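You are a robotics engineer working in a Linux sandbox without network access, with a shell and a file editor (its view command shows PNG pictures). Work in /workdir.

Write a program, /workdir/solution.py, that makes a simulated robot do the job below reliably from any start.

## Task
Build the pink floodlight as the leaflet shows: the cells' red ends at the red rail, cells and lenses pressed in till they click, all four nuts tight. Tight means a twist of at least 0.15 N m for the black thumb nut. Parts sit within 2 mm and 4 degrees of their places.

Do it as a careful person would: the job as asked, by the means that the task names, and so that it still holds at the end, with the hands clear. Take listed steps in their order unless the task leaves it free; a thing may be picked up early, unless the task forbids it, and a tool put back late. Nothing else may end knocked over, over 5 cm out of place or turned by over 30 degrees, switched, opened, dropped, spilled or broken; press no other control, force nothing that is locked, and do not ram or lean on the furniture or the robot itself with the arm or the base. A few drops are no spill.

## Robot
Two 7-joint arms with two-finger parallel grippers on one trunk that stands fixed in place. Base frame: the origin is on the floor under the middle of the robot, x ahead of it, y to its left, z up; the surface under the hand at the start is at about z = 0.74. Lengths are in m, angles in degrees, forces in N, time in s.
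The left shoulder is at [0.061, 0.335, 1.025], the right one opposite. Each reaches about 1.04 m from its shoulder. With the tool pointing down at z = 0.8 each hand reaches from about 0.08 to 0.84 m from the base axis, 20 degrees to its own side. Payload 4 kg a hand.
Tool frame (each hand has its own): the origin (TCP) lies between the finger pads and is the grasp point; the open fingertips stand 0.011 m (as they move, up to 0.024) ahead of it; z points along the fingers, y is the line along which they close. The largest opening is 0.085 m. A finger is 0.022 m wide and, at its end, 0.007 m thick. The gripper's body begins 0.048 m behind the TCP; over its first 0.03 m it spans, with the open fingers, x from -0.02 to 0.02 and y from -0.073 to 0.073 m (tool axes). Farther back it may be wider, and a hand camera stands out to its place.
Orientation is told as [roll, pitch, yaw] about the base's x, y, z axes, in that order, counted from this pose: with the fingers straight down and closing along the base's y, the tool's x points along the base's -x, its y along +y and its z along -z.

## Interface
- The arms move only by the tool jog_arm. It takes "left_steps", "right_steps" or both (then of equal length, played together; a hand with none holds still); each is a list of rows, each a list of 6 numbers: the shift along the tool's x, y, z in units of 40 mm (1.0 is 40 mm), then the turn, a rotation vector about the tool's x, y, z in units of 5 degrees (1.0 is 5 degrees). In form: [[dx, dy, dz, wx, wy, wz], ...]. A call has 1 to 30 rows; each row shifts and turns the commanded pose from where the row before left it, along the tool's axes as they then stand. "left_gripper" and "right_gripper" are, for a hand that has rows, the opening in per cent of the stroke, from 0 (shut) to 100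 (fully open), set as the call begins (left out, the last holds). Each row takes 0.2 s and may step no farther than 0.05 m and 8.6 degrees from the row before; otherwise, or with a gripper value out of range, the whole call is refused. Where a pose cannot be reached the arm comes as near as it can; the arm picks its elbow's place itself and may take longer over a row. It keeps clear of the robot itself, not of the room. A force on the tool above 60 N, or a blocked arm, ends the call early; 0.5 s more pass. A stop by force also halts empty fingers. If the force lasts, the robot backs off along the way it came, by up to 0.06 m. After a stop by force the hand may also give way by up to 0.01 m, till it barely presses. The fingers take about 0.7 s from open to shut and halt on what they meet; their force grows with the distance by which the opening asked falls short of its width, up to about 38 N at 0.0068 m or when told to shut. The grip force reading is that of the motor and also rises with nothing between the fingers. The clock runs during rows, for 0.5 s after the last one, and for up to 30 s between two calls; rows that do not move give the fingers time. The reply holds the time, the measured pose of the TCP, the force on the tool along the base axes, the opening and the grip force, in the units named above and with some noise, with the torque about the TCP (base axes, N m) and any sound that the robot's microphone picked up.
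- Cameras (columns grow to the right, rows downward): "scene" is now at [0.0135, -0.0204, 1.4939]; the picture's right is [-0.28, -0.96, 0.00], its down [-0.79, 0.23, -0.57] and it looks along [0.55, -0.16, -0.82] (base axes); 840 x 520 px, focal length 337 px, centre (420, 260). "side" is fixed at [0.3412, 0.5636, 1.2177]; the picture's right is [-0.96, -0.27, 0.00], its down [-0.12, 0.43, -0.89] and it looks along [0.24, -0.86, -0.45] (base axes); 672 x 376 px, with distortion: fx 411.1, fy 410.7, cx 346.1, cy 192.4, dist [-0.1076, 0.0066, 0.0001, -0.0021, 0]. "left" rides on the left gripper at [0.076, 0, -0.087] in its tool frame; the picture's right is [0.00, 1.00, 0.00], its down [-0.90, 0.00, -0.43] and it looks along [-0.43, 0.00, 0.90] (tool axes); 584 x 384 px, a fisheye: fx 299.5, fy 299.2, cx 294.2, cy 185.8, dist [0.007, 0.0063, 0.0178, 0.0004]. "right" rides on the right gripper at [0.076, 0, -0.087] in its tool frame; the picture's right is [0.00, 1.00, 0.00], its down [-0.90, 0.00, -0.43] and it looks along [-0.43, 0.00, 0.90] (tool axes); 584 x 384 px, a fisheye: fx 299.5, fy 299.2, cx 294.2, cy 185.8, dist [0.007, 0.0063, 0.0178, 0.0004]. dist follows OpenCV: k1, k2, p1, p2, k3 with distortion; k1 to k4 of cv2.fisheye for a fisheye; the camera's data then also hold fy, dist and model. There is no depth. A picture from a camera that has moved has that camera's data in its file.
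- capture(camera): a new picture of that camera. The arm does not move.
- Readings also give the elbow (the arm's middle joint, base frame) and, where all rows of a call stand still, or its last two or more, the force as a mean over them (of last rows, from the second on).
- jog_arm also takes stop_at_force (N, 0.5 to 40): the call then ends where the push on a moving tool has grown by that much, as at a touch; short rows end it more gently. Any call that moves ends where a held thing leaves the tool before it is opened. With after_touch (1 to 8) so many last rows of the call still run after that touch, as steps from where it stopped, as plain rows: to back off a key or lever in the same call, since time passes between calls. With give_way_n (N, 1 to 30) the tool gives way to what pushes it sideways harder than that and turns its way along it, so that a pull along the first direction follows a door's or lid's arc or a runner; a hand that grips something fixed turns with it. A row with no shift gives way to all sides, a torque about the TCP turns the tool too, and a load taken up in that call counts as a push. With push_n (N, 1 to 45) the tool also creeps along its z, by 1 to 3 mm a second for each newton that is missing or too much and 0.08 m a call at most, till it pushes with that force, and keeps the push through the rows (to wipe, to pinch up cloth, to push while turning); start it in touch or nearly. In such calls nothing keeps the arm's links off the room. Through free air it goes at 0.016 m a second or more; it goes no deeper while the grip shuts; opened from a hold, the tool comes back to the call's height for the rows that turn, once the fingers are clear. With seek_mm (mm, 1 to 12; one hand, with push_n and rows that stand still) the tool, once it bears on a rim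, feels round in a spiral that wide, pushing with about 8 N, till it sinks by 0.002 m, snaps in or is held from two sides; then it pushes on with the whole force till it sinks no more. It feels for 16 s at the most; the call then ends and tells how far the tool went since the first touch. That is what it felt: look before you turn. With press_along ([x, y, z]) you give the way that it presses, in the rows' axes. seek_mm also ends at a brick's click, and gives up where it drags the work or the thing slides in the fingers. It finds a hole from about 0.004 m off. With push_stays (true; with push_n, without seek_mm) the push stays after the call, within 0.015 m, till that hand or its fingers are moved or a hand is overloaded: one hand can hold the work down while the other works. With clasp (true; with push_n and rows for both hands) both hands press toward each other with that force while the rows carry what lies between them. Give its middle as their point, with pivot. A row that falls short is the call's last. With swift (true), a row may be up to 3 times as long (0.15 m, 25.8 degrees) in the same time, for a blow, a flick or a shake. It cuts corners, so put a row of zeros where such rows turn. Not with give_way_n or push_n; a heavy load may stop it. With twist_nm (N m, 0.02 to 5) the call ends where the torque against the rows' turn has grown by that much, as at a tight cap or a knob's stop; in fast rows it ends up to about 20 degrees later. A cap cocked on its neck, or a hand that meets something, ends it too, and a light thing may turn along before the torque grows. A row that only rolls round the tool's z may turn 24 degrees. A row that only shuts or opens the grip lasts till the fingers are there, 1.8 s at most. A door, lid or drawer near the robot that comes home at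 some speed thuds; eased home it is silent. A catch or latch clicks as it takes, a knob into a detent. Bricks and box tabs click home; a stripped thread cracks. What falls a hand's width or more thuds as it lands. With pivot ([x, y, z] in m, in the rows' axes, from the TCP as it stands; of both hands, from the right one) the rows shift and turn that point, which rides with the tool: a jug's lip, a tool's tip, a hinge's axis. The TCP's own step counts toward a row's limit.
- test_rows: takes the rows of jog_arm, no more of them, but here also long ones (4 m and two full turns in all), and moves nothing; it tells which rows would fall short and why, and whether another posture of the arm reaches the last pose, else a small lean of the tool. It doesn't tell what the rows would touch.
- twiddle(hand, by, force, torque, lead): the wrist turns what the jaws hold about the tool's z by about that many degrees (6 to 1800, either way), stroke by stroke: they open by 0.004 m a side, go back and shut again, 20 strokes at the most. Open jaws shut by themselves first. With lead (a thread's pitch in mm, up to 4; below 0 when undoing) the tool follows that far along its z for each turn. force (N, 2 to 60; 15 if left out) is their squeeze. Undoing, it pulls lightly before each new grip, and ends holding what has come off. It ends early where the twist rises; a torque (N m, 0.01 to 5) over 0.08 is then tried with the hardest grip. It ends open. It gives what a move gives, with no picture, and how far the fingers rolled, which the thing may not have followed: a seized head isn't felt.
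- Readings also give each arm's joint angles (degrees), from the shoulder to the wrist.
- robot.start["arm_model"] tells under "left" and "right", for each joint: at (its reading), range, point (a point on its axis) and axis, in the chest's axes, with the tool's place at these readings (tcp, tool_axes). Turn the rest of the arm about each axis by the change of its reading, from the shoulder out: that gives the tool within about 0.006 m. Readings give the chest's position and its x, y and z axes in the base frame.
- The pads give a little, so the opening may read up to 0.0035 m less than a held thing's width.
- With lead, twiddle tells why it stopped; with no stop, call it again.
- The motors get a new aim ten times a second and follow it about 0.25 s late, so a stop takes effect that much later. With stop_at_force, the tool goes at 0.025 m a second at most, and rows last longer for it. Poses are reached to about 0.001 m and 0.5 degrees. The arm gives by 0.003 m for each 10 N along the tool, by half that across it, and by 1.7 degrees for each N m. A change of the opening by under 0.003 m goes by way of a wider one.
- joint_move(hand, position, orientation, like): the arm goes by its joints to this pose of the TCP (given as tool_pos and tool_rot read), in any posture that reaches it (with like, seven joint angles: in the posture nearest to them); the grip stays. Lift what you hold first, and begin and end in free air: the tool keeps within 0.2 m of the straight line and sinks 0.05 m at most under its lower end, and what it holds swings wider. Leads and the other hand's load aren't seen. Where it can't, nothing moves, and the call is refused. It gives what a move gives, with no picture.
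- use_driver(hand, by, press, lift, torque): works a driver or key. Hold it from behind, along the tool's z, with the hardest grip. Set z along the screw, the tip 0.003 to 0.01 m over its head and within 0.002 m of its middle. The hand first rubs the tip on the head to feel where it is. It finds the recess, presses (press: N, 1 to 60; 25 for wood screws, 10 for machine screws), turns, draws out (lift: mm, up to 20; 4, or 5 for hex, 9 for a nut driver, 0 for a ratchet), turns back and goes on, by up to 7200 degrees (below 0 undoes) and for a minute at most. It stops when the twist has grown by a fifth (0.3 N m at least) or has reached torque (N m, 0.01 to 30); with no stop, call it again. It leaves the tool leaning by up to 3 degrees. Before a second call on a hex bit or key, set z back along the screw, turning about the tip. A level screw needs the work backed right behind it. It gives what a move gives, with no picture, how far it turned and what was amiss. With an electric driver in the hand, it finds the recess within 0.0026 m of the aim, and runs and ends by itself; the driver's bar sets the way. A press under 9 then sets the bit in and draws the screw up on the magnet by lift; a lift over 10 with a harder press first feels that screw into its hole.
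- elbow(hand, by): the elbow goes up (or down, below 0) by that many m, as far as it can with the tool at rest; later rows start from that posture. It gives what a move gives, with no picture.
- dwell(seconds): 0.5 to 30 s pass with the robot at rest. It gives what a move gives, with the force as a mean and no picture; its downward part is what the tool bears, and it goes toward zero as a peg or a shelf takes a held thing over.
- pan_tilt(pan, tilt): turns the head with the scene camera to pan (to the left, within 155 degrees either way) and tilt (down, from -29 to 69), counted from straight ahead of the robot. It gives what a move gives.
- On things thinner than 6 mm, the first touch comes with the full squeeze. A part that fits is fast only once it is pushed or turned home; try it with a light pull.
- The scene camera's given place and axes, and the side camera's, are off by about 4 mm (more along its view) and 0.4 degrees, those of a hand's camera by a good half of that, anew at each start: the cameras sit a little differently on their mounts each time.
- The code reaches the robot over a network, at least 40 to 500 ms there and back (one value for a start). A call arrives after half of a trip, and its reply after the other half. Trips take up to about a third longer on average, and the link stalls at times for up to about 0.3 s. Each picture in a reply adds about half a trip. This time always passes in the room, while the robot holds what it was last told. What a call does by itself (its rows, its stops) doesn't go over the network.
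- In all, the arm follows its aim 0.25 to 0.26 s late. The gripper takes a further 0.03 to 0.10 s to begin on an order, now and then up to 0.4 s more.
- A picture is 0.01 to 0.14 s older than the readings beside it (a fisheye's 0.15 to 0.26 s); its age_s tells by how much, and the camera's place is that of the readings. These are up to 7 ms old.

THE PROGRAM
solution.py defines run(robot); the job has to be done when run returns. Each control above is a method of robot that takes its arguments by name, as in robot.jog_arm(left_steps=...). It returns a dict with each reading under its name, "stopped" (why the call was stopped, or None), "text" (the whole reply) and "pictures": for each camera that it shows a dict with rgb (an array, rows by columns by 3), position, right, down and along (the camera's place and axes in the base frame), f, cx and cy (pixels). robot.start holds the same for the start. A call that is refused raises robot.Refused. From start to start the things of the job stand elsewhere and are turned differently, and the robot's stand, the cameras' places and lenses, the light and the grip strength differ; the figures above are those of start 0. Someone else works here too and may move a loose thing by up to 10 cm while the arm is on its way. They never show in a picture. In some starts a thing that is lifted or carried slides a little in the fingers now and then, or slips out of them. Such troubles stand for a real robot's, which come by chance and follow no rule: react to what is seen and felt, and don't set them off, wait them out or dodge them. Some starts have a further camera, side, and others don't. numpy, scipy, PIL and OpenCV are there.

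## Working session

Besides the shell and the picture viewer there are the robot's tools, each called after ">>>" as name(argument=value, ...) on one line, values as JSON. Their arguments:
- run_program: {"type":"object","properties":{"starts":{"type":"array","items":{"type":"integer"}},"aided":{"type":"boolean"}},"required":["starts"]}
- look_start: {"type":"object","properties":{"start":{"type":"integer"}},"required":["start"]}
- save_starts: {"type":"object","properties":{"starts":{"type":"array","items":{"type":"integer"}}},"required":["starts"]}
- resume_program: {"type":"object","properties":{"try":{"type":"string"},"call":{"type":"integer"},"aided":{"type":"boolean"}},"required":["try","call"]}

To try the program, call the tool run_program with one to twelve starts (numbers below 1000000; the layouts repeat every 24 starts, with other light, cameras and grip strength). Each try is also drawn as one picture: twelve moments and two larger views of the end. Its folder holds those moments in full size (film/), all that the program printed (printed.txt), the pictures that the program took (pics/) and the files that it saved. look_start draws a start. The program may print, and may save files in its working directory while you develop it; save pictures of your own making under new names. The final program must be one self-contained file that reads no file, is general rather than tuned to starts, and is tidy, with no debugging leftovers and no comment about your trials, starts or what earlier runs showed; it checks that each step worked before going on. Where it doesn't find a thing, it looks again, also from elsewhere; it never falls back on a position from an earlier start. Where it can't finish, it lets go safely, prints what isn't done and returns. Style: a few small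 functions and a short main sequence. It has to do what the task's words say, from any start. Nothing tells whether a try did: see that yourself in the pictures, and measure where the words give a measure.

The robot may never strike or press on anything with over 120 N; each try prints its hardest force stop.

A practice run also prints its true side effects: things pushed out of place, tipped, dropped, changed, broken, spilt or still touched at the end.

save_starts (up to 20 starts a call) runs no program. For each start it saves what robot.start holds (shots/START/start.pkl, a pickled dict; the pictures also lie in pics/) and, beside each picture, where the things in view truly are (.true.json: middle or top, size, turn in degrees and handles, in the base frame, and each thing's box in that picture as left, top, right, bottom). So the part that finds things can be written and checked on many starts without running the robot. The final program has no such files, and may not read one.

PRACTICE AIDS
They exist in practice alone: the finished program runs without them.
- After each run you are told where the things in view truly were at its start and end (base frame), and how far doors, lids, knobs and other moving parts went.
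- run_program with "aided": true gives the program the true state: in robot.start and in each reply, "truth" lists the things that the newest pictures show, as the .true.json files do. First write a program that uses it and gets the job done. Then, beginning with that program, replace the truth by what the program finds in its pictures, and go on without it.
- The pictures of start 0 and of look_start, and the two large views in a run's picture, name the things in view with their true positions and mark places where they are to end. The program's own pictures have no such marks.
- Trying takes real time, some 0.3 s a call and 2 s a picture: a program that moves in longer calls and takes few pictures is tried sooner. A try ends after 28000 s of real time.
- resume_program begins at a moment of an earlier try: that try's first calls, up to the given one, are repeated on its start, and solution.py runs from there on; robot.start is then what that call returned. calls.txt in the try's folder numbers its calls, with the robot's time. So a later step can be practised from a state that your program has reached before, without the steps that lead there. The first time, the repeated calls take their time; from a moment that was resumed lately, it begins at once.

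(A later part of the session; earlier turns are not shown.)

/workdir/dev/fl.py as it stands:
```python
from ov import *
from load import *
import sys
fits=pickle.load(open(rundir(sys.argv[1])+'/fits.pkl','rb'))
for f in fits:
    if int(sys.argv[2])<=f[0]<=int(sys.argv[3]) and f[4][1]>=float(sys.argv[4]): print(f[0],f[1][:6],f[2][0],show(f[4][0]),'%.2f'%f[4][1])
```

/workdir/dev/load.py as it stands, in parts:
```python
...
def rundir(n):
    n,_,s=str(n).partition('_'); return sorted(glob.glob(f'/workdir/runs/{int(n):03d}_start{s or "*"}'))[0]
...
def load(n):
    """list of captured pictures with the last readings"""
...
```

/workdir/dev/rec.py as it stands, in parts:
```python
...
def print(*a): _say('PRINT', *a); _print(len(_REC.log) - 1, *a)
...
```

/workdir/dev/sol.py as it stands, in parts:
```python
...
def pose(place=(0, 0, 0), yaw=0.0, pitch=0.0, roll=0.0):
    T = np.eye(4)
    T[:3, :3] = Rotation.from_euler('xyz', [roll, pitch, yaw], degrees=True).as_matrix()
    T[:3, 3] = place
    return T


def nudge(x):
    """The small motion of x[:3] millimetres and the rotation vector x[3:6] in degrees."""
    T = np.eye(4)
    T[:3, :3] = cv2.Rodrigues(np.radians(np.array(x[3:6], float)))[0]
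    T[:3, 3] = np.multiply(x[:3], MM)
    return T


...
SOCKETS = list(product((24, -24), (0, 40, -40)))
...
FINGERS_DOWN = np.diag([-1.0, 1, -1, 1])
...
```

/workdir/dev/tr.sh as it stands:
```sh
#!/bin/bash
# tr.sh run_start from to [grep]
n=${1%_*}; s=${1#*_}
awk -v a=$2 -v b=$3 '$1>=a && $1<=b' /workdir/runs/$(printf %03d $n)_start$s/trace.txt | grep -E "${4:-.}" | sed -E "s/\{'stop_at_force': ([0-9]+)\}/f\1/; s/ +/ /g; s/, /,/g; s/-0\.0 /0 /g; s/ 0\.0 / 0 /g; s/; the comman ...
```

>>> run_program(starts=[1,3,4,5,7,13,18,12], aided=true)

```text
start 1: the program ran to its end; ended at 930 s after 642 calls; force stops 0; side effects: none; picture: runs/017_start1/film.png
truly, at the start (base frame, m): floodlight case middle [0.683, -0.052, 0.775], turned -90.0 degrees; lamp board middle [0.573, -0.309, 0.748], turned -83.0 degrees; pink filter middle [0.723, -0.277, 0.746], turned -90.0 degrees; front frame middle [0.701, 0.166, 0.751], turned -87.0 degrees; lithium cell middle [0.579, 0.334, 0.749], turned -139.0 degrees; lithium cell middle [0.495, 0.228, 0.749], turned 46.0 degrees; lithium cell middle [0.58, 0.147, 0.759], turned -102.0 degrees; lamp lens middle [0.453, 0.07, 0.749], turned -96.0 degrees; lamp lens middle [0.503, 0.034, 0.749], turned -70.0 degrees; lamp lens middle [0.48, -0.131, 0.749], turned 78.0 degrees; lamp lens middle [0.538, 0.072, 0.749], turned -168.0 degrees; lamp lens middle [0.513, -0.021, 0.749], turned -85.0 degrees; lamp lens middle [0.567, 0.025, 0.749], turned -72.0 degrees; black thumb nut middle [0.504, -0.087, 0.748], turned -86.0 degrees; black thumb nut middle [0.458, -0.063, 0.748], turned 45.0 degrees; black thumb nut middle [0.551, -0.1, 0.748], turned -90.0 degrees
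truly, at the end (base frame, m): floodlight case middle [0.678, -0.053, 0.775], turned -90.0 degrees; lamp board middle [0.678, -0.052, 0.776], turned 90.0 degrees; pink filter middle [0.679, -0.052, 0.796], turned -90.0 degrees; front frame middle [0.678, -0.053, 0.807], turned -89.0 degrees; lithium cell middle [0.678, -0.015, 0.757], turned 91.0 degrees; lithium cell middle [0.679, -0.09, 0.758], turned -89.0 degrees; lithium cell middle [0.678, -0.052, 0.758], turned -90.0 degrees; lamp lens middle [0.702, -0.092, 0.779], turned -91.0 degrees; lamp lens middle [0.702, -0.012, 0.779], turned -137.0 degrees; lamp lens middle [0.654, -0.012, 0.779], turned 52.0 degrees; lamp lens middle [0.702, -0.052, 0.779], turned 152.0 degrees; lamp lens middle [0.654, -0.092, 0.779], turned -122.0 degrees; lamp lens middle [0.654, -0.052, 0.779], turned -113.0 degrees; black thumb nut middle [0.505, -0.086, 0.748], turned -82.0 degrees; black thumb nut middle [0.458, -0.063, 0.748], turned 45.0 degrees; black thumb nut middle [0.721, -0.138, 0.815], turned -103.0 degrees
68 the cell is no longer where it was; trying again
317 the lens does not go into its place; trying again
507 the case is not where it was; trying again
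550 the case is not where it was; trying again
575 the case is not where it was; trying again
606 the case is not where it was; trying again
632 the case is not where it was; trying again
642 CRASH <run_path>.Failed: a nut could not be fitted
real 1547 cpu 38

start 3: the program ran to its end; ended at 713 s after 511 calls; force stops 0; side effects: none; picture: runs/017_start3/film.png
truly, at the start (base frame, m): floodlight case middle [0.719, -0.158, 0.775], turned -90.0 degrees; lamp board middle [0.572, -0.446, 0.748], turned 99.0 degrees; pink filter middle [0.769, -0.39, 0.746], turned 142.0 degrees; front frame middle [0.759, 0.067, 0.751], turned -90.0 degrees; lithium cell middle [0.517, 0.168, 0.749], turned 174.0 degrees; lithium cell middle [0.622, 0.149, 0.759], turned 110.0 degrees; lithium cell middle [0.606, 0.054, 0.755], turned 164.0 degrees; lamp lens middle [0.502, -0.203, 0.749], turned 40.0 degrees; lamp lens middle [0.51, -0.05, 0.749], turned 83.0 degrees; lamp lens middle [0.549, 0.006, 0.749], turned -73.0 degrees; lamp lens middle [0.625, -0.022, 0.749], turned -57.0 degrees; lamp lens middle [0.589, -0.062, 0.749], turned -61.0 degrees; lamp lens middle [0.55, -0.147, 0.749], turned -53.0 degrees; black thumb nut middle [0.55, -0.271, 0.748], turned -151.0 degrees; black thumb nut middle [0.515, -0.337, 0.748], turned 97.0 degrees; black thumb nut middle [0.585, -0.217, 0.748], turned -99.0 degrees
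truly, at the end (base frame, m): floodlight case middle [0.718, -0.159, 0.775], turned -91.0 degrees; lamp board middle [0.718, -0.159, 0.776], turned -91.0 degrees; pink filter middle [0.717, -0.159, 0.796], turned -91.0 degrees; front frame middle [0.717, -0.159, 0.807], turned -91.0 degrees; lithium cell middle [0.717, -0.197, 0.757], turned -90.0 degrees; lithium cell middle [0.718, -0.159, 0.757], turned -91.0 degrees; lithium cell middle [0.718, -0.121, 0.757], turned -91.0 degrees; lamp lens middle [0.693, -0.199, 0.779], turned 28.0 degrees; lamp lens middle [0.741, -0.2, 0.779], turned 53.0 degrees; lamp lens middle [0.694, -0.159, 0.779], turned -105.0 degrees; lamp lens middle [0.742, -0.16, 0.779], turned -99.0 degrees; lamp lens middle [0.742, -0.12, 0.779], turned -130.0 degrees; lamp lens middle [0.694, -0.119, 0.779], turned -65.0 degrees; black thumb nut middle [0.55, -0.273, 0.748], turned -152.0 degrees; black thumb nut middle [0.515, -0.337, 0.748], turned 97.0 degrees; black thumb nut middle [0.758, -0.245, 0.815], turned -112.0 degrees
397 the case is not where it was; trying again
422 the case is not where it was; trying again
449 the case is not where it was; trying again
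474 the case is not where it was; trying again
501 the case is not where it was; trying again
511 CRASH <run_path>.Failed: a nut could not be fitted
real 1210 cpu 31

start 4: the program ran to its end; ended at 574 s after 397 calls; force stops 0; side effects: none; picture: runs/017_start4/film.png
truly, at the start (base frame, m): floodlight case middle [0.754, 0.019, 0.775], turned -90.0 degrees; lamp board middle [0.616, -0.322, 0.748], turned 116.0 degrees; pink filter middle [0.794, -0.206, 0.746], turned -90.0 degrees; front frame middle [0.781, 0.237, 0.751], turned -84.0 degrees; lithium cell middle [0.562, 0.338, 0.749], turned -126.0 degrees; lithium cell middle [0.543, 0.244, 0.749], turned -176.0 degrees; lithium cell middle [0.656, 0.272, 0.759], turned -70.0 degrees; lamp lens middle [0.521, 0.187, 0.749], turned 126.0 degrees; lamp lens middle [0.56, 0.154, 0.749], turned 144.0 degrees; lamp lens middle [0.586, -0.13, 0.749], turned -58.0 degrees; lamp lens middle [0.632, 0.184, 0.749], turned -90.0 degrees; lamp lens middle [0.667, 0.137, 0.749], turned -151.0 degrees; lamp lens middle [0.628, -0.014, 0.749], turned -66.0 degrees; black thumb nut middle [0.554, -0.053, 0.748], turned -33.0 degrees; black thumb nut middle [0.665, -0.107, 0.748], turned 145.0 degrees; black thumb nut middle [0.578, 0.083, 0.748], turned -52.0 degrees
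truly, at the end (base frame, m): floodlight case middle [0.756, 0.019, 0.775], turned -90.0 degrees; lamp board middle [0.756, 0.018, 0.776], turned 90.0 degrees; pink filter middle [0.756, 0.019, 0.796], turned -90.0 degrees; front frame middle [0.755, 0.019, 0.807], turned -91.0 degrees; lithium cell middle [0.756, 0.057, 0.757], turned 90.0 degrees; lithium cell middle [0.756, -0.019, 0.757], turned -90.0 degrees; lithium cell middle [0.756, 0.019, 0.757], turned -90.0 degrees; lamp lens middle [0.78, -0.022, 0.779], turned 129.0 degrees; lamp lens middle [0.732, 0.058, 0.779], turned 127.0 degrees; lamp lens middle [0.732, -0.022, 0.779], turned -77.0 degrees; lamp lens middle [0.732, 0.018, 0.779], turned -104.0 degrees; lamp lens middle [0.78, 0.018, 0.779], turned -138.0 degrees; lamp lens middle [0.78, 0.058, 0.779], turned -41.0 degrees; black thumb nut middle [0.554, -0.053, 0.748], turned -33.0 degrees; black thumb nut middle [0.665, -0.107, 0.748], turned 145.0 degrees; black thumb nut middle [0.577, 0.082, 0.748], turned -54.0 degrees
354 the case is not where it was; trying again
397 CRASH <run_path>.Failed: the case was not found
real 952 cpu 28

start 5: the program ran to its end; ended at 1429 s after 1037 calls; force stops 0; side effects: none; picture: runs/017_start5/film.png
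truly, at the start (base frame, m): floodlight case middle [0.754, -0.123, 0.775], turned -90.0 degrees; lamp board middle [0.649, -0.348, 0.748], turned -90.0 degrees; pink filter middle [0.794, -0.348, 0.746], turned -90.0 degrees; front frame middle [0.794, 0.102, 0.751], turned -90.0 degrees; lithium cell middle [0.568, 0.185, 0.749], turned -1.0 degrees; lithium cell middle [0.648, 0.14, 0.759], turned 84.0 degrees; lithium cell middle [0.565, 0.092, 0.749], turned -29.0 degrees; lamp lens middle [0.53, 0.01, 0.749], turned 65.0 degrees; lamp lens middle [0.521, -0.086, 0.749], turned 10.0 degrees; lamp lens middle [0.57, -0.035, 0.749], turned -97.0 degrees; lamp lens middle [0.666, -0.005, 0.749], turned -68.0 degrees; lamp lens middle [0.622, -0.058, 0.749], turned -90.0 degrees; lamp lens middle [0.648, -0.13, 0.749], turned -62.0 degrees; black thumb nut middle [0.553, -0.17, 0.748], turned -97.0 degrees; black thumb nut middle [0.527, -0.229, 0.748], turned -99.0 degrees; black thumb nut middle [0.622, -0.171, 0.748], turned -90.0 degrees
truly, at the end (base frame, m): floodlight case middle [0.757, -0.121, 0.775], turned -91.0 degrees; lamp board middle [0.757, -0.121, 0.776], turned 89.0 degrees; pink filter middle [0.794, -0.348, 0.746], turned -90.0 degrees; front frame middle [0.794, 0.102, 0.751], turned -90.0 degrees; lithium cell middle [0.757, -0.159, 0.757], turned -91.0 degrees; lithium cell middle [0.757, -0.121, 0.757], turned -91.0 degrees; lithium cell middle [0.758, -0.083, 0.758], turned 88.0 degrees; lamp lens middle [0.53, 0.01, 0.749], turned 65.0 degrees; lamp lens middle [0.781, -0.161, 0.779], turned 4.0 degrees; lamp lens middle [0.781, -0.081, 0.779], turned -125.0 degrees; lamp lens middle [0.67, 0.0, 0.749], turned -62.0 degrees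; lamp lens middle [0.57, -0.07, 0.749], turned -80.0 degrees; lamp lens middle [0.781, -0.121, 0.779], turned -76.0 degrees; black thumb nut middle [0.553, -0.17, 0.748], turned -97.0 degrees; black thumb nut middle [0.527, -0.229, 0.748], turned -99.0 degrees; black thumb nut middle [0.622, -0.171, 0.748], turned -90.0 degrees
138 the case is not where it was; trying again
263 the lens does not go into its place; trying again
360 the lens does not go into its place; trying again
420 the lens is no longer where it was; trying again
489 the lens does not go into its place; trying again
560 the lens does not go into its place; trying again
632 the lens does not go into its place; trying again
733 the lens does not go into its place; trying again
808 the lens does not go into its place; trying again
881 the lens does not go into its place; trying again
954 the lens does not go into its place; trying again
1027 the lens does not go into its place; trying again
1037 CRASH <run_path>.Failed: a lens could not be fitted
real 2505 cpu 45

start 7: the program ran to its end; ended at 798 s after 553 calls; force stops 0; side effects: none; picture: runs/017_start7/film.png
truly, at the start (base frame, m): floodlight case middle [0.683, -0.052, 0.775], turned -90.0 degrees; lamp board middle [0.546, -0.37, 0.748], turned 24.0 degrees; pink filter middle [0.723, -0.277, 0.746], turned -90.0 degrees; front frame middle [0.727, 0.168, 0.751], turned -85.0 degrees; lithium cell middle [0.566, 0.283, 0.755], turned -159.0 degrees; lithium cell middle [0.483, 0.233, 0.749], turned 43.0 degrees; lithium cell middle [0.579, 0.16, 0.759], turned -83.0 degrees; lamp lens middle [0.5, 0.081, 0.749], turned -158.0 degrees; lamp lens middle [0.448, 0.054, 0.749], turned -45.0 degrees; lamp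 lens middle [0.47, 0.014, 0.749], turned 10.0 degrees; lamp lens middle [0.586, 0.043, 0.749], turned 110.0 degrees; lamp lens middle [0.526, -0.009, 0.749], turned -92.0 degrees; lamp lens middle [0.606, -0.089, 0.749], turned -99.0 degrees; black thumb nut middle [0.488, -0.046, 0.748], turned -45.0 degrees; black thumb nut middle [0.471, -0.186, 0.748], turned 134.0 degrees; black thumb nut middle [0.608, -0.195, 0.748], turned -94.0 degrees
truly, at the end (base frame, m): floodlight case middle [0.68, -0.05, 0.775], turned -90.0 degrees; lamp board middle [0.681, -0.05, 0.776], turned 90.0 degrees; pink filter middle [0.681, -0.051, 0.796], turned -90.0 degrees; front frame middle [0.68, -0.05, 0.807], turned -90.0 degrees; lithium cell middle [0.681, -0.013, 0.757], turned -91.0 degrees; lithium cell middle [0.68, -0.088, 0.757], turned -90.0 degrees; lithium cell middle [0.68, -0.05, 0.757], turned -90.0 degrees; lamp lens middle [0.657, -0.01, 0.779], turned 149.0 degrees; lamp lens middle [0.657, -0.05, 0.779], turned -44.0 degrees; lamp lens middle [0.705, -0.05, 0.779], turned -34.0 degrees; lamp lens middle [0.704, -0.09, 0.779], turned 102.0 degrees; lamp lens middle [0.705, -0.01, 0.779], turned -121.0 degrees; lamp lens middle [0.656, -0.09, 0.779], turned -86.0 degrees; black thumb nut middle [0.488, -0.049, 0.748], turned -37.0 degrees; black thumb nut middle [0.471, -0.186, 0.748], turned 134.0 degrees; black thumb nut middle [0.61, -0.193, 0.748], turned -98.0 degrees
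74 a part slipped out of the left hand; trying again
425 the case is not where it was; trying again
450 the case is not where it was; trying again
475 the case is not where it was; trying again
500 the case is not where it was; trying again
527 the case is not where it was; trying again
553 CRASH <run_path>.Failed: a nut could not be fitted
real 1245 cpu 35

start 13: the program ran to its end; ended at 758 s after 511 calls; force stops 0; side effects: none; picture: runs/017_start13/film.png
truly, at the start (base frame, m): floodlight case middle [0.683, -0.052, 0.775], turned -90.0 degrees; lamp board middle [0.532, -0.33, 0.748], turned -42.0 degrees; pink filter middle [0.71, -0.291, 0.746], turned -89.0 degrees; front frame middle [0.723, 0.173, 0.751], turned -90.0 degrees; lithium cell middle [0.59, 0.245, 0.759], turned -87.0 degrees; lithium cell middle [0.522, 0.308, 0.749], turned -34.0 degrees; lithium cell middle [0.499, 0.145, 0.749], turned 23.0 degrees; lamp lens middle [0.498, 0.047, 0.749], turned 28.0 degrees; lamp lens middle [0.461, -0.008, 0.749], turned 95.0 degrees; lamp lens middle [0.483, -0.06, 0.749], turned -104.0 degrees; lamp lens middle [0.6, 0.062, 0.749], turned 125.0 degrees; lamp lens middle [0.549, 0.089, 0.749], turned -120.0 degrees; lamp lens middle [0.611, 0.005, 0.749], turned -59.0 degrees; black thumb nut middle [0.45, -0.106, 0.748], turned -132.0 degrees; black thumb nut middle [0.611, -0.192, 0.748], turned 162.0 degrees; black thumb nut middle [0.528, -0.111, 0.748], turned -88.0 degrees
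truly, at the end (base frame, m): floodlight case middle [0.68, -0.051, 0.775], turned -89.0 degrees; lamp board middle [0.679, -0.051, 0.776], turned 91.0 degrees; pink filter middle [0.68, -0.051, 0.796], turned -89.0 degrees; front frame middle [0.679, -0.051, 0.807], turned -89.0 degrees; lithium cell middle [0.68, -0.051, 0.757], turned 91.0 degrees; lithium cell middle [0.679, -0.013, 0.758], turned -89.0 degrees; lithium cell middle [0.68, -0.089, 0.757], turned -89.0 degrees; lamp lens middle [0.655, -0.052, 0.779], turned -77.0 degrees; lamp lens middle [0.703, -0.011, 0.779], turned 87.0 degrees; lamp lens middle [0.655, -0.012, 0.779], turned -136.0 degrees; lamp lens middle [0.704, -0.091, 0.779], turned 126.0 degrees; lamp lens middle [0.703, -0.051, 0.78], turned -162.0 degrees; lamp lens middle [0.656, -0.092, 0.779], turned -120.0 degrees; black thumb nut middle [0.45, -0.106, 0.748], turned -132.0 degrees; black thumb nut middle [0.611, -0.192, 0.748], turned 162.0 degrees; black thumb nut middle [0.528, -0.111, 0.748], turned -88.0 degrees
101 a part slipped out of the left hand; trying again
325 the lens does not go into its place; trying again
475 the case is not where it was; trying again
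511 CRASH <run_path>.Failed: the case was not found
real 1269 cpu 36

start 18: the program ran to its end; ended at 482 s after 336 calls; force stops 0; side effects: none; picture: runs/017_start18/film.png
truly, at the start (base frame, m): floodlight case middle [0.719, -0.158, 0.775], turned -90.0 degrees; lamp board middle [0.546, -0.436, 0.748], turned 60.0 degrees; pink filter middle [0.759, -0.383, 0.746], turned -90.0 degrees; front frame middle [0.759, 0.067, 0.751], turned -90.0 degrees; lithium cell middle [0.598, 0.19, 0.754], turned 0.0 degrees; lithium cell middle [0.611, 0.098, 0.759], turned 93.0 degrees; lithium cell middle [0.555, 0.032, 0.749], turned 15.0 degrees; lamp lens middle [0.556, -0.056, 0.749], turned -144.0 degrees; lamp lens middle [0.505, -0.044, 0.749], turned -120.0 degrees; lamp lens middle [0.543, -0.178, 0.749], turned -77.0 degrees; lamp lens middle [0.606, -0.039, 0.749], turned 15.0 degrees; lamp lens middle [0.511, -0.143, 0.749], turned -15.0 degrees; lamp lens middle [0.612, -0.271, 0.749], turned -86.0 degrees; black thumb nut middle [0.517, -0.248, 0.748], turned -76.0 degrees; black thumb nut middle [0.499, -0.34, 0.748], turned 5.0 degrees; black thumb nut middle [0.582, -0.207, 0.748], turned -116.0 degrees
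truly, at the end (base frame, m): floodlight case middle [0.72, -0.158, 0.775], turned -89.0 degrees; lamp board middle [0.72, -0.158, 0.776], turned 91.0 degrees; pink filter middle [0.719, -0.176, 0.802], turned 75.0 degrees; front frame middle [0.759, 0.067, 0.751], turned -90.0 degrees; lithium cell middle [0.72, -0.158, 0.757], turned -89.0 degrees; lithium cell middle [0.72, -0.196, 0.757], turned -89.0 degrees; lithium cell middle [0.719, -0.12, 0.757], turned 87.0 degrees; lamp lens middle [0.696, -0.118, 0.779], turned -177.0 degrees; lamp lens middle [0.744, -0.117, 0.779], turned -148.0 degrees; lamp lens middle [0.696, -0.158, 0.779], turned -75.0 degrees; lamp lens middle [0.744, -0.157, 0.779], turned -38.0 degrees; lamp lens middle [0.744, -0.197, 0.779], turned -42.0 degrees; lamp lens middle [0.696, -0.198, 0.779], turned -91.0 degrees; black thumb nut middle [0.517, -0.248, 0.748], turned -76.0 degrees; black thumb nut middle [0.499, -0.34, 0.748], turned 5.0 degrees; black thumb nut middle [0.582, -0.207, 0.748], turned -116.0 degrees
68 the cell is no longer where it was; trying again
313 a part slipped out of the right hand; trying again
336 CRASH <run_path>.Failed: the case was not found
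real 792 cpu 28

start 12: the program ran to its end; ended at 811 s after 569 calls; force stops 0; side effects: none; picture: runs/017_start12/film.png
truly, at the start (base frame, m): floodlight case middle [0.754, -0.193, 0.775], turned -90.0 degrees; lamp board middle [0.644, -0.431, 0.748], turned -75.0 degrees; pink filter middle [0.795, -0.419, 0.746], turned -95.0 degrees; front frame middle [0.794, 0.032, 0.751], turned -90.0 degrees; lithium cell middle [0.57, 0.163, 0.749], turned -52.0 degrees; lithium cell middle [0.553, -0.003, 0.749], turned 55.0 degrees; lithium cell middle [0.67, -0.045, 0.749], turned 56.0 degrees; lamp lens middle [0.504, -0.098, 0.749], turned -94.0 degrees; lamp lens middle [0.56, -0.083, 0.749], turned -162.0 degrees; lamp lens middle [0.564, -0.175, 0.749], turned -81.0 degrees; lamp lens middle [0.622, -0.059, 0.749], turned 117.0 degrees; lamp lens middle [0.59, -0.124, 0.749], turned -80.0 degrees; lamp lens middle [0.658, -0.104, 0.749], turned -95.0 degrees; black thumb nut middle [0.539, -0.214, 0.748], turned -111.0 degrees; black thumb nut middle [0.554, -0.319, 0.748], turned 21.0 degrees; black thumb nut middle [0.603, -0.256, 0.748], turned -101.0 degrees
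truly, at the end (base frame, m): floodlight case middle [0.751, -0.191, 0.775], turned -90.0 degrees; lamp board middle [0.751, -0.191, 0.776], turned 90.0 degrees; pink filter middle [0.751, -0.191, 0.796], turned -89.0 degrees; front frame middle [0.752, -0.191, 0.807], turned -90.0 degrees; lithium cell middle [0.751, -0.191, 0.757], turned -90.0 degrees; lithium cell middle [0.751, -0.153, 0.757], turned -90.0 degrees; lithium cell middle [0.751, -0.229, 0.757], turned -90.0 degrees; lamp lens middle [0.728, -0.231, 0.779], turned -97.0 degrees; lamp lens middle [0.727, -0.191, 0.779], turned 179.0 degrees; lamp lens middle [0.727, -0.151, 0.779], turned -83.0 degrees; lamp lens middle [0.775, -0.151, 0.779], turned 84.0 degrees; lamp lens middle [0.776, -0.231, 0.779], turned -99.0 degrees; lamp lens middle [0.775, -0.191, 0.779], turned -110.0 degrees; black thumb nut middle [0.709, -0.277, 0.815], turned -143.0 degrees; black thumb nut middle [0.708, -0.105, 0.815], turned 6.0 degrees; black thumb nut middle [0.792, -0.105, 0.815], turned -97.0 degrees
309 the lens does not go into its place; trying again
real 1298 cpu 28
```

```bash
cd /workdir; dev/tr.sh 17_5 205 245 | grep -v "^ *[0-9]* fit regard.*xx" | cut -c1-150; for s in 1 3 4 5 7 13 18 12; do echo -n "$s: "; dev/tr.sh 17_$s 0 700 'lower|TAKE' | awk '/TAKE/{printf " %s%s", substr($3,1,2), toupper(substr($4,1,1))} /lower/{printf ",%s%s", ($3=="True"?"":"x"), $4}' | cut -c1-420; echo; done
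```

```text
206 fit examine lens 648.1 -129.9 740.0 | 0 0.0 3.3 q 0.85 d [-0.1 -0.2 -0. ] TRUE 648 -130 740 y28 t0
208 fit take lens 647.8 -130.1 740.0 | 0 0 -163.0 q 0.85 d [-0.4 -0.2 0. ] TRUE 648 -130 740 y28 t0
212 jog r t 328.3 f5 [0.6458,-0.1314,0.7698] [-0.1,8.8,-163.1] F [0.2,-0.9,0.0] M -0.02 g 0.0333 
213 TAKE lens right cost 1.0 gap 0.0216 real 523
215 fit regard lens 773.9 -121.3 829.3 | -0.2 -0.2 179.4 q 0.78 d [-0.3 0. -0. ] TRUE 775 -121 830 y10 t0
215 fit regard lens 776.4 -121.0 830.2 | -0.2 -4.2 179.5 q 0.00 d [2.2 0.3 0.9] TRUE 775 -121 830 y10 t0
215 fit track case 748.8 -122.5 740.0 | 0 0 -0.7 q 1.00 d [-0.7 -1.1 0. ] TRUE 748 -122 740 y-1 t0
217 fit regard lens 774.0 -124.7 779.4 | 0 0.1 179.4 q 0.82 d [ 0.1 -0. 0. ] TRUE 774 -124 780 y10 t0
217 fit regard lens 773.2 -124.7 778.9 | 0 -1.6 179.4 q 0.84 d [-0.7 -0. -0.5] TRUE 774 -124 780 y10 t0
217 fit track case 748.9 -122.7 740.1 | 0 0 -0.8 q 1.00 d [ 0.1 -0.2 0.1] TRUE 748 -122 740 y-1 t0
221 jog r t 339.1 f4 [0.7702,-0.1222,0.8012] [0.0,9.2,178.9] F [-0.2,0.0,0.5] M 0.04 g 0.0216 STOP
222 jog r t 340.8 f10 [0.7704,-0.122,0.8012] [0.0,9.2,178.9] F [-0.2,0.4,1.3] M -0.02 g 0.0216 STOP
223 jog r t 343.2 {'stop_at_force': 17.0} [0.7714,-0.1214,0.8013] [0.0,9.3,178.9] F [0.5,0.0,1.6] M -0.01 g 0.0216 STOP
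223 lower False 1.5
225 fit regard lens 771.4 -123.9 778.9 | -0.1 -0.5 179.4 q 0.74 d [ 0.1 -0. 0. ] TRUE 772 -124 779 y10 t0
225 fit regard lens 773.0 -123.9 779.7 | -0.1 2.7 179.4 q 0.76 d [1.6 0. 0.9] TRUE 772 -124 779 y10 t0
225 fit track case 748.4 -122.4 740.1 | 0 0.0 -0.6 q 1.00 d [-0.6 0.3 0.1] TRUE 749 -122 740 y-1 t0
229 jog r t 349.3 f4 [0.7703,-0.1226,0.8014] [0.0,9.2,179.4] F [-1.0,0.1,-0.2] M 0 g 0.0216 STOP
230 jog r t 351.1 f10 [0.7709,-0.1223,0.8014] [0.0,9.1,179.4] F [-0.2,-0.1,0.4] M -0.05 g 0.0216 STOP
231 jog r t 353.6 {'stop_at_force': 17.0} [0.7714,-0.1223,0.8015] [-0.1,9.6,179.3] F [0.9,1.0,2.0] M 0.03 g 0.0216 STOP
231 lower False 1.7
233 fit regard lens 770.9 -122.8 778.7 | -0.2 -0.1 179.4 q 0.72 d [-0. 0. -0.] TRUE 771 -123 779 y10 t0
233 fit regard lens 772.5 -122.8 778.9 | -0.2 4.2 179.4 q 0.71 d [1.6 0. 0.2] TRUE 771 -123 779 y10 t0
233 fit track case 749.1 -122.1 740.1 | 0 0 -0.6 q 0.96 d [0.7 0.3 0.1] TRUE 750 -122 740 y-1 t0
237 jog r t 360.3 f4 [0.7716,-0.1217,0.8012] [-0.1,9.1,179.3] F [-0.3,-0.1,0.5] M -0.01 g 0.0216 STOP
238 jog r t 362.0 f10 [0.7719,-0.1215,0.8012] [-0.2,9.1,179.3] F [-0.3,-0.2,0.9] M 0.01 g 0.0216 STOP
239 jog r t 364.3 {'stop_at_force': 17.0} [0.7727,-0.121,0.8014] [-0.1,9.1,179.3] F [0.3,-0.5,1.7] M -0.01 g 0.0216 STOP
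239 lower False 1.6
241 fit regard lens 771.5 -122.6 779.0 | -0.1 -0.1 179.4 q 0.72 d [ 0. -0. 0.] TRUE 772 -122 779 y10 t0
241 fit regard lens 773.4 -122.6 779.9 | 0 4.0 179.3 q 0.72 d [1.9 0. 0.9] TRUE 772 -122 779 y10 t0
241 fit track case 749.4 -122.4 740.1 | 0 0 -0.6 q 0.86 d [ 0.3 -0.3 0.1] TRUE 750 -122 740 y-1 t0
245 jog r t 370.2 f4 [0.7707,-0.1227,0.8014] [-0.2,9.1,178.8] F [0.8,0.1,0.7] M 0.01 g 0.0216 STOP
1:  ceR,0.2 ceL,0.6 ceR,-0.1 boR,0.3 leR,0.5 leR,0.1 leR,0.5 leR,0.1 leR,x0.9,x0.2,x1.2,x0.4,x0.6,x0.3 leR,x1.3,x1.0,x1.2,x1.2,1.1 leR,0.7 fiR,0.7 frL,x4.6,0.1 nuR,0.0 nuL nuL nuL nuL nuL

3:  ceR,1.6 ceR,1.1 ceL ceR,0.6 boR,0.4 leR,0.1 leR,0.7 leR,0.3 leR,0.1 leR,0.5 leR,0.1 fiR,0.3 frR,-0.2 nuR,-0.0 nuR nuR nuR nuR nuR

4:  ceL,1.8 ceL,-0.4 ceL,-0.0 boR,0.7 leL,0.3 leL,0.4 leR,-0.3 leL,0.2 leL,0.0 leR,0.3 fiR,1.0 frL,0.0 nuR

5:  ceR,4.4 ceR ceR,3.4 ceL ceR ceR,3.9 boR,1.0 leR,x1.5,x1.7,x1.6,x1.6,x1.5,x1.8 leR,0.6 leR,x2.1,x2.1,x2.1,x2.3,x2.4,x2.3 leR,x1.6,x2.1,1.9 leR,x2.3,x2.1,x2.2,x2.6,x2.5,x2.4 leR,x0.7,x1.0,x1.6,x0.7,x1.0,x1.0 leR,x2.0,x2.3,x2.4,x2.5,x2.4,x2.6 leR,0.2 leR,x1.3

7:  ceR,0.9 ceL ceL,1.3 ceR,1.8 boR,0.7 leR,3.1 leR,0.2 leR,0.7 leR,0.5 leR,2.2 leR leR,0.2 fiR,0.6 frL,0.4 nuR,-0.2 nuL nuL nuL nuL nuR

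13:  ceR,0.4 ceL,0.3 ceL ceL,1.5 boR,0.5 leR,0.1 leR,0.2 leR,0.1 leR,-0.4 leR,x1.4,x1.3,x1.5,x1.7,x1.8,x1.1 leR,0.5 leL leR,0.3 fiR,0.7 frL,0.0 nuR

18:  ceR,0.4 ceR,1.2 ceR,1.7 boR,0.3 leR,0.2 leR,0.1 leR,0.2 leR,0.0 leR,0.1 leR,0.3 fiR

12:  ceR,1.1 ceR,1.6 ceR,1.2 boR,x20.9,x20.5,x19.6,0.5 leR,x0.5,x0.8,0.4 leR,-0.1 leR,0.1 leR,x1.3,x1.4,x1.5,x1.2,x1.5,x1.7 leR,0.3 leR,0.6 leL leR,0.4 fiR,0.7 frR,-0.1 nuR,0.5 nuR,0.4 nuR,0.3 nuR,0.4
```

```bash
cd /workdir && cat > dev/t17.py <<'E'
from ov import *
from load import *
import sys
for run in sys.argv[1:]:
    log=pickle.load(open(rundir(run)+'/log.pkl','rb')); n=0
    for i,(name,kw,r) in enumerate(log):
        if kw.get('stop_at_force')==4 and r.get('truth'):
            arm='left' if 'left_steps' in kw else 'right'
            if abs(r[arm+'_finger_gap']-.0216)>.001: continue
            p=np.array(r[arm+'_tool_pos']); L=[t for t in r['truth'] if 'lens' in t['name']]; B=[t for t in r['truth'] if 'board' in t['name']]
            if not L or not B or p[2]<.79: continue
            l=min(L,key=lambda t:norm(p-t['centre'])); b=B[0]
            rel=(inv(pose(b['centre'],b['yaw']+90))@pose(l['centre']))[:2,3]*1000; s=min(SOCKETS,key=lambda s:norm(rel-s))
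            j=i; 
            while 'snap' not in str(log[j][2].get('heard')) and log[j+1][1].get('stop_at_force',0)>4: j+=1
            n+=1
            if n<14: print(run,i,'off',(rel-s).round(1),'z',l['foot_top_z'],'tilt',l['tilt'],'board',b['foot_top_z'][0],b['tilt'],'snap@%s'%log[j][1]['stop_at_force'] if 'snap' in str(log[j][2].get('heard')) else '')
E
python dev/t17.py 17_5 17_1
```

```text
17_5 221 off [ 0.  -0.4] z [0.772, 0.79] tilt 0 board 0.768 0 
17_5 229 off [-0.  1.] z [0.772, 0.79] tilt 0 board 0.768 0 
17_5 237 off [-1.   0.6] z [0.772, 0.79] tilt 0 board 0.768 0 
17_5 245 off [-0.   0.6] z [0.772, 0.79] tilt 0 board 0.768 0 
17_5 253 off [-0.   0.6] z [0.772, 0.79] tilt 0 board 0.768 0 
17_5 261 off [-0.   0.6] z [0.772, 0.79] tilt 0 board 0.768 0 
17_5 294 off [ 0.  -0.4] z [0.77, 0.788] tilt 0 board 0.768 0 snap@4
17_5 319 off [0.7 0.6] z [0.772, 0.79] tilt 0 board 0.768 0 
17_5 327 off [-0.3 -0.4] z [0.772, 0.79] tilt 0 board 0.768 0 
17_5 335 off [0.7 0.6] z [0.772, 0.791] tilt 0 board 0.768 0 
17_5 342 off [0.7 0.6] z [0.772, 0.791] tilt 1 board 0.768 0 
17_5 350 off [ 0.7 -0.4] z [0.772, 0.79] tilt 0 board 0.768 0 
17_5 358 off [-0.3  0.6] z [0.773, 0.791] tilt 0 board 0.768 0 
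17_1 174 off [0. 0.] z [0.77, 0.788] tilt 0 board 0.768 0 snap@4
17_1 201 off [-1. -0.] z [0.77, 0.788] tilt 0 board 0.768 0 snap@4
17_1 226 off [ 0. -0.] z [0.77, 0.788] tilt 0 board 0.768 0 snap@4
17_1 250 off [0. 0.] z [0.77, 0.788] tilt 0 board 0.768 0 snap@4
17_1 275 off [-0.3 -0.6] z [0.771, 0.789] tilt 0 board 0.768 0 
17_1 283 off [0. 0.] z [0.771, 0.789] tilt 0 board 0.768 0 
17_1 291 off [0. 0.] z [0.77, 0.788] tilt 0 board 0.768 0 
17_1 299 off [0. 0.] z [0.77, 0.788] tilt 0 board 0.768 0 
17_1 307 off [ 0. -1.] z [0.77, 0.789] tilt 0 board 0.768 0 
17_1 315 off [0. 0.] z [0.77, 0.789] tilt 1 board 0.768 0 
17_1 348 off [0. 0.] z [0.77, 0.788] tilt 0 board 0.768 0 
17_1 356 off [ 0.3 -0.4] z [0.77, 0.788] tilt 0 board 0.768 0 
17_1 364 off [1. 0.] z [0.77, 0.788] tilt 0 board 0.768 0 
```

```bash
cd /workdir && cat > dev/t18.py <<'E'
from ov import *
from load import *
import sys
log=pickle.load(open(rundir(sys.argv[1])+'/log.pkl','rb')); arm=sys.argv[2]
P=lambda r:pose(r[arm+'_tool_pos'],*r[arm+'_tool_rot'][::-1])@FINGERS_DOWN
C=None
for i,(name,kw,r) in enumerate(log):
    if name=='joint_move' and kw['hand']==arm: C=pose(kw['position'],*kw['orientation'][::-1])@FINGERS_DOWN
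    if arm+'_steps' in kw and C is not None:
        for row in kw[arm+'_steps']: C=C@nudge(np.array(row)*[40,40,40,5,5,5])
        reset=bool(r['stopped']) or 'measured one' in r['text']
        if int(sys.argv[3])<=i<=int(sys.argv[4]): print(i,len(kw[arm+'_steps']),kw.get('stop_at_force',''),'meas',P(r)[:3,3]*1000,'meas-cmd',(P(r)-C)[:3,3]*1000,Rotation.from_matrix(P(r)[:3,:3]@C[:3,:3].T).as_rotvec(degrees=True),r[arm+'_finger_gap'],'RESET'*reset)
        if reset: C=P(r)
E
python dev/t18.py 17_5 right 203 222; dev/tr.sh 17_5 0 30 CAL; python dev/t18.py 17_1 right 258 275;  dev/tr.sh 17_1 0 30 CAL
```

```text
203 10  meas [ 648.4 -193.   861.8] meas-cmd [ 0.16 -1.38  1.85] [-0.17 -0.2  -0.  ] 0.085 
205 3  meas [ 645.8 -128.6  860.4] meas-cmd [0.92 0.92 2.63] [-0.15 -0.29  0.1 ] 0.085 
207 4  meas [ 641.6 -129.3  792.4] meas-cmd [-2.27  2.02  0.17] [-0.15  0.02  0.16] 0.0333 
209 2  meas [ 645.2 -131.5  790.3] meas-cmd [-1.82  1.24  0.6 ] [-0.12  0.24  0.09] 0.0333 
210 2  meas [ 645.7 -130.7  789.2] meas-cmd [-0.87  1.27 -0.06] [-0.15  0.02  0.09] 0.0333 
211 2  meas [ 644.6 -130.7  790.2] meas-cmd [-1.02  1.29  0.27] [-0.19 -0.2   0.09] 0.0333 
212 7 5 meas [ 645.8 -131.4  769.8] meas-cmd [0.1  0.55 0.21] [-0.16  0.02  0.02] 0.0333 
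213 1  meas [ 645.8 -131.3  769.8] meas-cmd [0.1  0.65 0.21] [-0.16  0.02  0.02] 0.0216 
214 11  meas [ 771.8 -121.1  859.2] meas-cmd [ 0.84  1.14 -0.08] [0.04 0.12 0.01] 0.0216 
216 3  meas [ 771.5 -124.3  809.2] meas-cmd [ 1.65 -0.73 -0.73] [ 0.03 -0.07  0.09] 0.0216 
218 2  meas [ 769.2 -122.3  811.1] meas-cmd [ 0.34 -0.4   0.55] [ 0.02 -0.11 -0.2 ] 0.0216 
219 2  meas [ 771.  -122.1  809. ] meas-cmd [ 0.82  0.12 -0.26] [ 0.01 -0.14  0.  ] 0.0216 
220 2  meas [ 769.8 -122.9  810.2] meas-cmd [ 0.11 -0.16  0.13] [ 0.   -0.17  0.21] 0.0216 
221 8 4 meas [ 770.2 -122.2  801.2] meas-cmd [-0.16  0.26  6.51] [-0.01 -0.21 -0.08] 0.0216 RESET
222 14 10 meas [ 770.4 -122.   801.2] meas-cmd [ 0.2  0.2 25. ] [ 0.  0. -0.] 0.0216 RESET
 15 CAL left [ 0. 0. -0.1] -2.2 0.9 0.7 | -0.1 -0.1 -0.0
 28 CAL right [-0.1 -0.3 2.6] -2.6 -0.9 3.4 | -0.1 0 0.0
259 3  meas [ 481.  -131.9  860.3] meas-cmd [1.32 0.7  1.72] [ 0.04 -0.04  0.2 ] 0.0849 
261 4  meas [ 478.8 -131.1  796.9] meas-cmd [0.08 1.   2.83] [ 0.03  0.19 -0.16] 0.0339 
263 2  meas [ 480.1 -131.1  789.8] meas-cmd [0.15 1.15 1.8 ] [ 0.07 -0.12  0.09] 0.0339 
264 2  meas [ 479.4 -131.1  791.4] meas-cmd [-0.47  1.3   2.37] [ 0.12  0.02 -0.15] 0.0339 
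265 2  meas [ 480.4 -132.3  788.8] meas-cmd [-0.08  0.25  0.34] [0.16 0.15 0.11] 0.0339 
266 6 5 meas [ 480.2 -130.9  770.5] meas-cmd [0.06 0.65 0.01] [0.21 0.06 0.06] 0.0339 
267 1  meas [ 480.2 -130.9  770. ] meas-cmd [ 0.06  0.65 -0.49] [0.16 0.16 0.06] 0.0215 
268 16  meas [656.5 -10.3 861.3] meas-cmd [-0.03 -0.1  -1.01] [-0.04  0.26  0.2 ] 0.0215 
270 4  meas [656.1  -9.6 809.8] meas-cmd [-0.8  -0.   -1.63] [-0.01  0.08 -0.11] 0.0215 
272 2  meas [656.9 -10.3 810.4] meas-cmd [-0.74 -0.5  -1.58] [ 0.05  0.08 -0.3 ] 0.0215 
273 2  meas [657.   -9.3 810.5] meas-cmd [-0.59  0.01 -1.43] [0.11 0.08 0.1 ] 0.0215 
274 2  meas [656.9 -10.4 811.7] meas-cmd [-0.54 -0.58 -0.07] [ 0.17  0.09 -0.09] 0.0215 
275 8 4 meas [658.4  -9.4 800.9] meas-cmd [ 0.99 -0.13  5.48] [ 0.23  0.09 -0.29] 0.0215 RESET
 15 CAL left [0. 0. 0.2] -1.3 2.2 3.1 | 0.1 0.1 0.2
 28 CAL right [ 0. -0.1 0.3] 0.7 1.4 -2.1 | -0.1 -0.1 0.1
```

```bash
cd /workdir && grep -h CAL runs/013_*/trace.txt runs/015_*/trace.txt runs/017_*/trace.txt | sed -E 's/\[ ?/[/; s/ +/ /g' | awk '{printf "%s ", $6}' | tr -d ']'; echo; for s in 5; do grep -h CAL runs/01[357]_start$s/trace.txt; done
cat > dev/t19.py <<'E'
from ov import *
from load import *
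import sys
P=lambda r,arm:pose(r[arm+'_tool_pos'],*r[arm+'_tool_rot'][::-1])@FINGERS_DOWN
E={}
for run in sys.argv[1:]:
  log=pickle.load(open(rundir(run)+'/log.pkl','rb'))
  for arm in ('left','right'):
    C=None;k=0
    for i,(name,kw,r) in enumerate(log):
        if name=='joint_move' and kw['hand']==arm: C=pose(kw['position'],*kw['orientation'][::-1])@FINGERS_DOWN
        if arm+'_steps' in kw and C is not None:
            for row in kw[arm+'_steps']: C=C@nudge(np.array(row)*[40,40,40,5,5,5])
            n=len(kw[arm+'_steps']); k=k+1 if n==2 else 0
            if not r['stopped'] and 'measured one' not in r['text']: E.setdefault('f5' if kw.get('stop_at_force')==5 else 'grip' if n==1 else 'small%d'%k,[]).append((P(r,arm)-C)[:3,3]*1000)
            elif not r['stopped']: print(run,i,[l for l in r['text'].split('\n') if 'measured one' in l][0][:230]) if len(E.setdefault('x',[]))<2 else 0; E['x'].append([0,0,0])
        if name=='jog_arm' and (r['stopped'] or ('measured one' in r['text'] and arm+'_steps' in kw)) and C is not None: C=P(r,arm)
for k,v in E.items(): print(k,len(v),np.mean(v,0),np.std(v,0),np.abs(v).max(0))
E
python dev/t19.py 17_1 17_3 17_4 17_5 17_7 17_12
```

```text
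0.4 0.1 -0.2 0.3 0.3 0.4 -0.4 0.2 -0. 0.4 0.2 -0.2 -0.1 0.1 0.2 0.6 0. 0. 0.3 0. 0.1 1. 0.2 0.9 0.5 0.4 0.5 0.4 0.2 0.3 0.5 0.4 0.2 0.1 0. 0.1 -0.1 0.1 0.1 0.6 -0.1 2.6 0.1 0.1 
 15 CAL left [0.  0.  0.2] -2.1 1.4 1.8 | 0.0 -0.1 0.0
 28 CAL right [-0.2 -0.4 -0.2] -2.1 -0.2 2.3 | -0.1 -0.1 0.2
 15 CAL left [0.  0.  0.5] -2.3 0.6 1.6 | -0.1 -0.0 0.1
 28 CAL right [-0.1 -0.3  0.4] -1.6 0.3 1.9 | 0.0 -0.3 0.1
 15 CAL left [ 0.   0.  -0.1] -2.2 0.9 0.7 | -0.1 -0.1 -0.0
 28 CAL right [-0.1 -0.3  2.6] -2.6 -0.9 3.4 | -0.1 0.0 0.0
small0 948 [-0.16  0.06 -0.03] [0.97 1.01 0.98] [3.71 4.09 5.61]
small1 295 [-0.22 -0.03 -0.2 ] [0.8  0.73 0.91] [2.9  2.47 4.05]
small2 257 [-0.15 -0.03 -0.22] [0.71 0.63 0.74] [2.11 2.48 3.01]
small3 250 [-0.14 -0.05 -0.21] [0.65 0.57 0.67] [2.42 1.61 2.74]
f5 109 [-0.03 -0.05 -0.16] [0.48 0.5  0.62] [1.27 1.36 2.49]
grip 217 [-0.09 -0.02  0.05] [0.5  0.41 0.45] [1.61 1.37 2.1 ]
small4 79 [-0.54 -0.29 -0.52] [0.63 0.57 0.7 ] [2.32 1.94 2.78]
```

```bash
cd /workdir && python dev/fl.py 17_5 16 28 0.6 | awk '{printf "%s (%s %s %s) ", $1,$4,$5,$11; if (NR%6==0) print ""}'; echo; python dev/t18.py 17_5 right 16 28; python - <<'E'
import pickle
log=pickle.load(open('/workdir/runs/017_start5/log.pkl','rb'))
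for i in range(16,29):
    n,kw,r=log[i]
    print(i,r.get('time'),[l[:200] for l in r['text'].split('\n') if not l.startswith(('left_', 'right_', 'time', 'chest', 'head')) and 'joints allow' not in l and l.strip()][:2] if n!='capture' else r['pictures']['right']['age_s'], r.get('right_joint angles') if n!='capture' else '')
E
```

```text
18 (620.0 -58.3 1.00) 18 (567.2 -36.0 1.00) 18 (664.4 -5.1 0.97) 18 (646.4 -131.3 1.00) 18 (526.8 10.3 0.97) 20 (664.3 -5.9 0.96) 
20 (619.9 -59.3 0.95) 20 (567.1 -36.8 0.97) 20 (646.2 -132.6 0.97) 22 (622.9 -60.0 0.90) 22 (649.1 -132.8 0.87) 22 (667.1 -7.0 0.89) 
22 (570.2 -37.0 0.85) 22 (521.4 -88.7 0.97) 24 (668.1 -6.8 0.98) 24 (623.8 -59.7 0.98) 24 (571.3 -37.4 0.96) 24 (650.0 -132.7 1.00) 
24 (531.0 8.9 0.98) 24 (522.2 -88.6 1.00) 26 (668.6 -4.7 0.98) 26 (624.3 -57.7 0.98) 26 (650.5 -130.8 0.83) 26 (571.8 -35.5 0.80) 
26 (531.2 10.7 1.00) 26 (522.7 -86.8 0.72) 28 (623.1 -54.8 0.98) 28 (570.6 -32.4 0.94) 28 (649.2 -127.6 0.97) 28 (667.4 -1.6 0.95) 
28 (521.4 -83.8 0.96) 28 (530.3 13.6 0.95) 
17 12  meas [563.8 -27.3 864.5] meas-cmd [-1.48  1.41 -0.02] [0.1  0.2  0.07] 0.0853 
19 10  meas [642.   42.9 856.8] meas-cmd [ 0.26 -0.2   0.75] [ 0.04 -0.01  0.07] 0.0853 
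21 10  meas [ 644.  -110.4  864.4] meas-cmd [-1.28 -0.07  0.05] [ 0.18 -0.29  0.24] 0.0853 
23 9  meas [541.1 -16.8 853.6] meas-cmd [-0.44 -0.36  0.12] [ 0.02 -0.02  0.15] 0.0853 
25 10  meas [700.4 -71.1 855.5] meas-cmd [-0.48 -1.63 -0.23] [-0.11  0.15 -0.  ] 0.0853 
27 10  meas [597.2 -89.6 863.1] meas-cmd [-0.8  -0.59 -1.83] [ 0.23 -0.07  0.26] 0.0853 
16 40.2 [] [-21.0, 11.1, 1.9, 103.0, -0.5, 66.1, 23.1]
17 43.5 [] [48.7, 50.1, 36.9, 70.6, -29.7, 68.6, -103.2]
18 None 0.225 
19 46.3 [] [53.9, 63.0, 35.7, 46.2, -10.0, 71.4, -76.3]
20 None 0.235 
21 49.1 [] [25.9, 51.5, 12.4, 60.1, -10.5, 69.0, -6.3]
22 None 0.229 
23 51.6 [] [23.5, 35.4, -7.5, 103.2, -11.3, 18.5, 29.0]
24 None 0.209 
25 54.4 [] [4.5, 63.7, -25.6, 43.4, 1.2, 72.3, 81.5]
26 None 0.223 
27 57.2 [] [10.9, 49.7, -26.8, 69.4, 21.9, 65.4, 109.8]
28 None 0.213 
```

```bash
cd /workdir && python - <<'E'
import pickle,glob,re,collections
C=collections.Counter()
for f in glob.glob('/workdir/runs/*/log.pkl'):
    for n,kw,r in pickle.load(open(f,'rb')):
        if n not in('jog_arm','joint_move'): continue
        for l in r['text'].split('\n'):
            if not l.startswith(('left_', 'right_', 'time', 'chest', 'head ')) and 'joints allow' not in l and l.strip():
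                C[(n,bool(r['stopped']),re.sub(r'left |right ','',re.sub(r'-?[\d.]+','#',l))[:220])]+=1
for k,v in C.most_common(): print(v,k)
E
```

```text
547 ('jog_arm', True, "stopped in row # (hand): the force on the tool changed by as much as was asked; the commanded pose now lies on the row's line, as far along as the tool got")
109 ('jog_arm', True, 'heard: snap')
9 ('jog_arm', False, 'heard: pop')
6 ('jog_arm', False, 'hand out of reach, approached as far as the arm can: row # (row #: joint # at its end (# is at the shoulder); short by # m and # degrees)')
6 ('jog_arm', True, 'stopped in row # (hand): the held thing the tool; the commanded pose is now the measured one')
1 ('jog_arm', False, 'heard: snap')
1 ('jog_arm', True, 'stopped in row # (hand): the torque grew by the amount asked; the commanded pose is now the measured one')
```

```bash
cd /workdir && for s in 4 12; do dev/tr.sh 17_$s 0 1000 | awk '/TAKE filter/{p=1} p' | grep -E "track|confirm|TAKE" | cut -c1-125 | sed -E 's/ \| [-0-9.]+ [-0-9.]+//; s/ d \[[^]]*\]//' | head -12; done
```

```text
300 TAKE filter right cost 5.1 gap 0.0482 real 727
312 fit track case 755.7 18.3 740.0 -0.4 q 0.96 TRUE 756 19 740 y0 t0
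312 fit confirm filter 756.0 19.1 789.0 -0.4 q 1.00 TRUE 756 19 789 y0 t0
325 TAKE frame left cost 2.0 gap 0.012 real 776
337 fit track case 754.6 18.6 740.0 -0.5 q 0.49 TRUE 756 19 740 y0 t0
339 fit track case 754.5 18.7 740.0 -0.5 q 0.62 TRUE 756 19 740 y0 t0
339 fit confirm frame 754.6 18.9 796.0 -0.5 q 1.00 TRUE 755 19 796 y-1 t0
352 TAKE nut right cost 2.5 gap 0.0244 real 831
354 fit track case 755.8 18.4 740.0 -0.4 q 0.47 TRUE 756 19 740 y0 t0
364 fit track case 754.9 19.0 740.0 -0.4 q 0.48 TRUE 756 19 740 y0 t0
370 fit track case 754.6 18.8 740.0 -0.5 q 0.49 TRUE 756 19 740 y0 t0
378 fit track case 754.7 18.5 740.0 -0.5 q 0.49 TRUE 756 19 740 y0 t0
423 TAKE filter right cost 2.8 gap 0.0481 real 1010
435 fit track case 750.5 -191.9 740.0 0.2 q 0.95 TRUE 751 -192 740 y0 t0
435 fit confirm filter 750.6 -191.3 789.0 0.4 q 1.00 TRUE 751 -191 789 y0 t0
450 TAKE frame right cost 6.1 gap 0.0118 real 1064
462 fit track case 751.5 -191.7 740.0 0.3 q 0.53 TRUE 751 -192 740 y0 t0
462 fit confirm frame 751.5 -191.5 796.0 0.3 q 1.00 TRUE 752 -191 796 y0 t0
475 TAKE nut right cost 1.5 gap 0.023 real 1113
477 fit track case 750.8 -191.9 740.0 0.3 q 0.56 TRUE 751 -192 740 y0 t0
479 fit track case 750.9 -191.6 740.0 0.1 q 0.52 TRUE 751 -192 740 y0 t0
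487 fit track case 751.4 -191.3 740.0 0.4 q 0.50 TRUE 751 -192 740 y0 t0
489 fit track case 751.0 -191.3 740.0 0.3 q 0.60 TRUE 751 -192 740 y0 t0
489 fit confirm nut 792.8 -276.9 807.0 -1.2 q 0.85 TRUE 603 -256 740 y-11 t0
```

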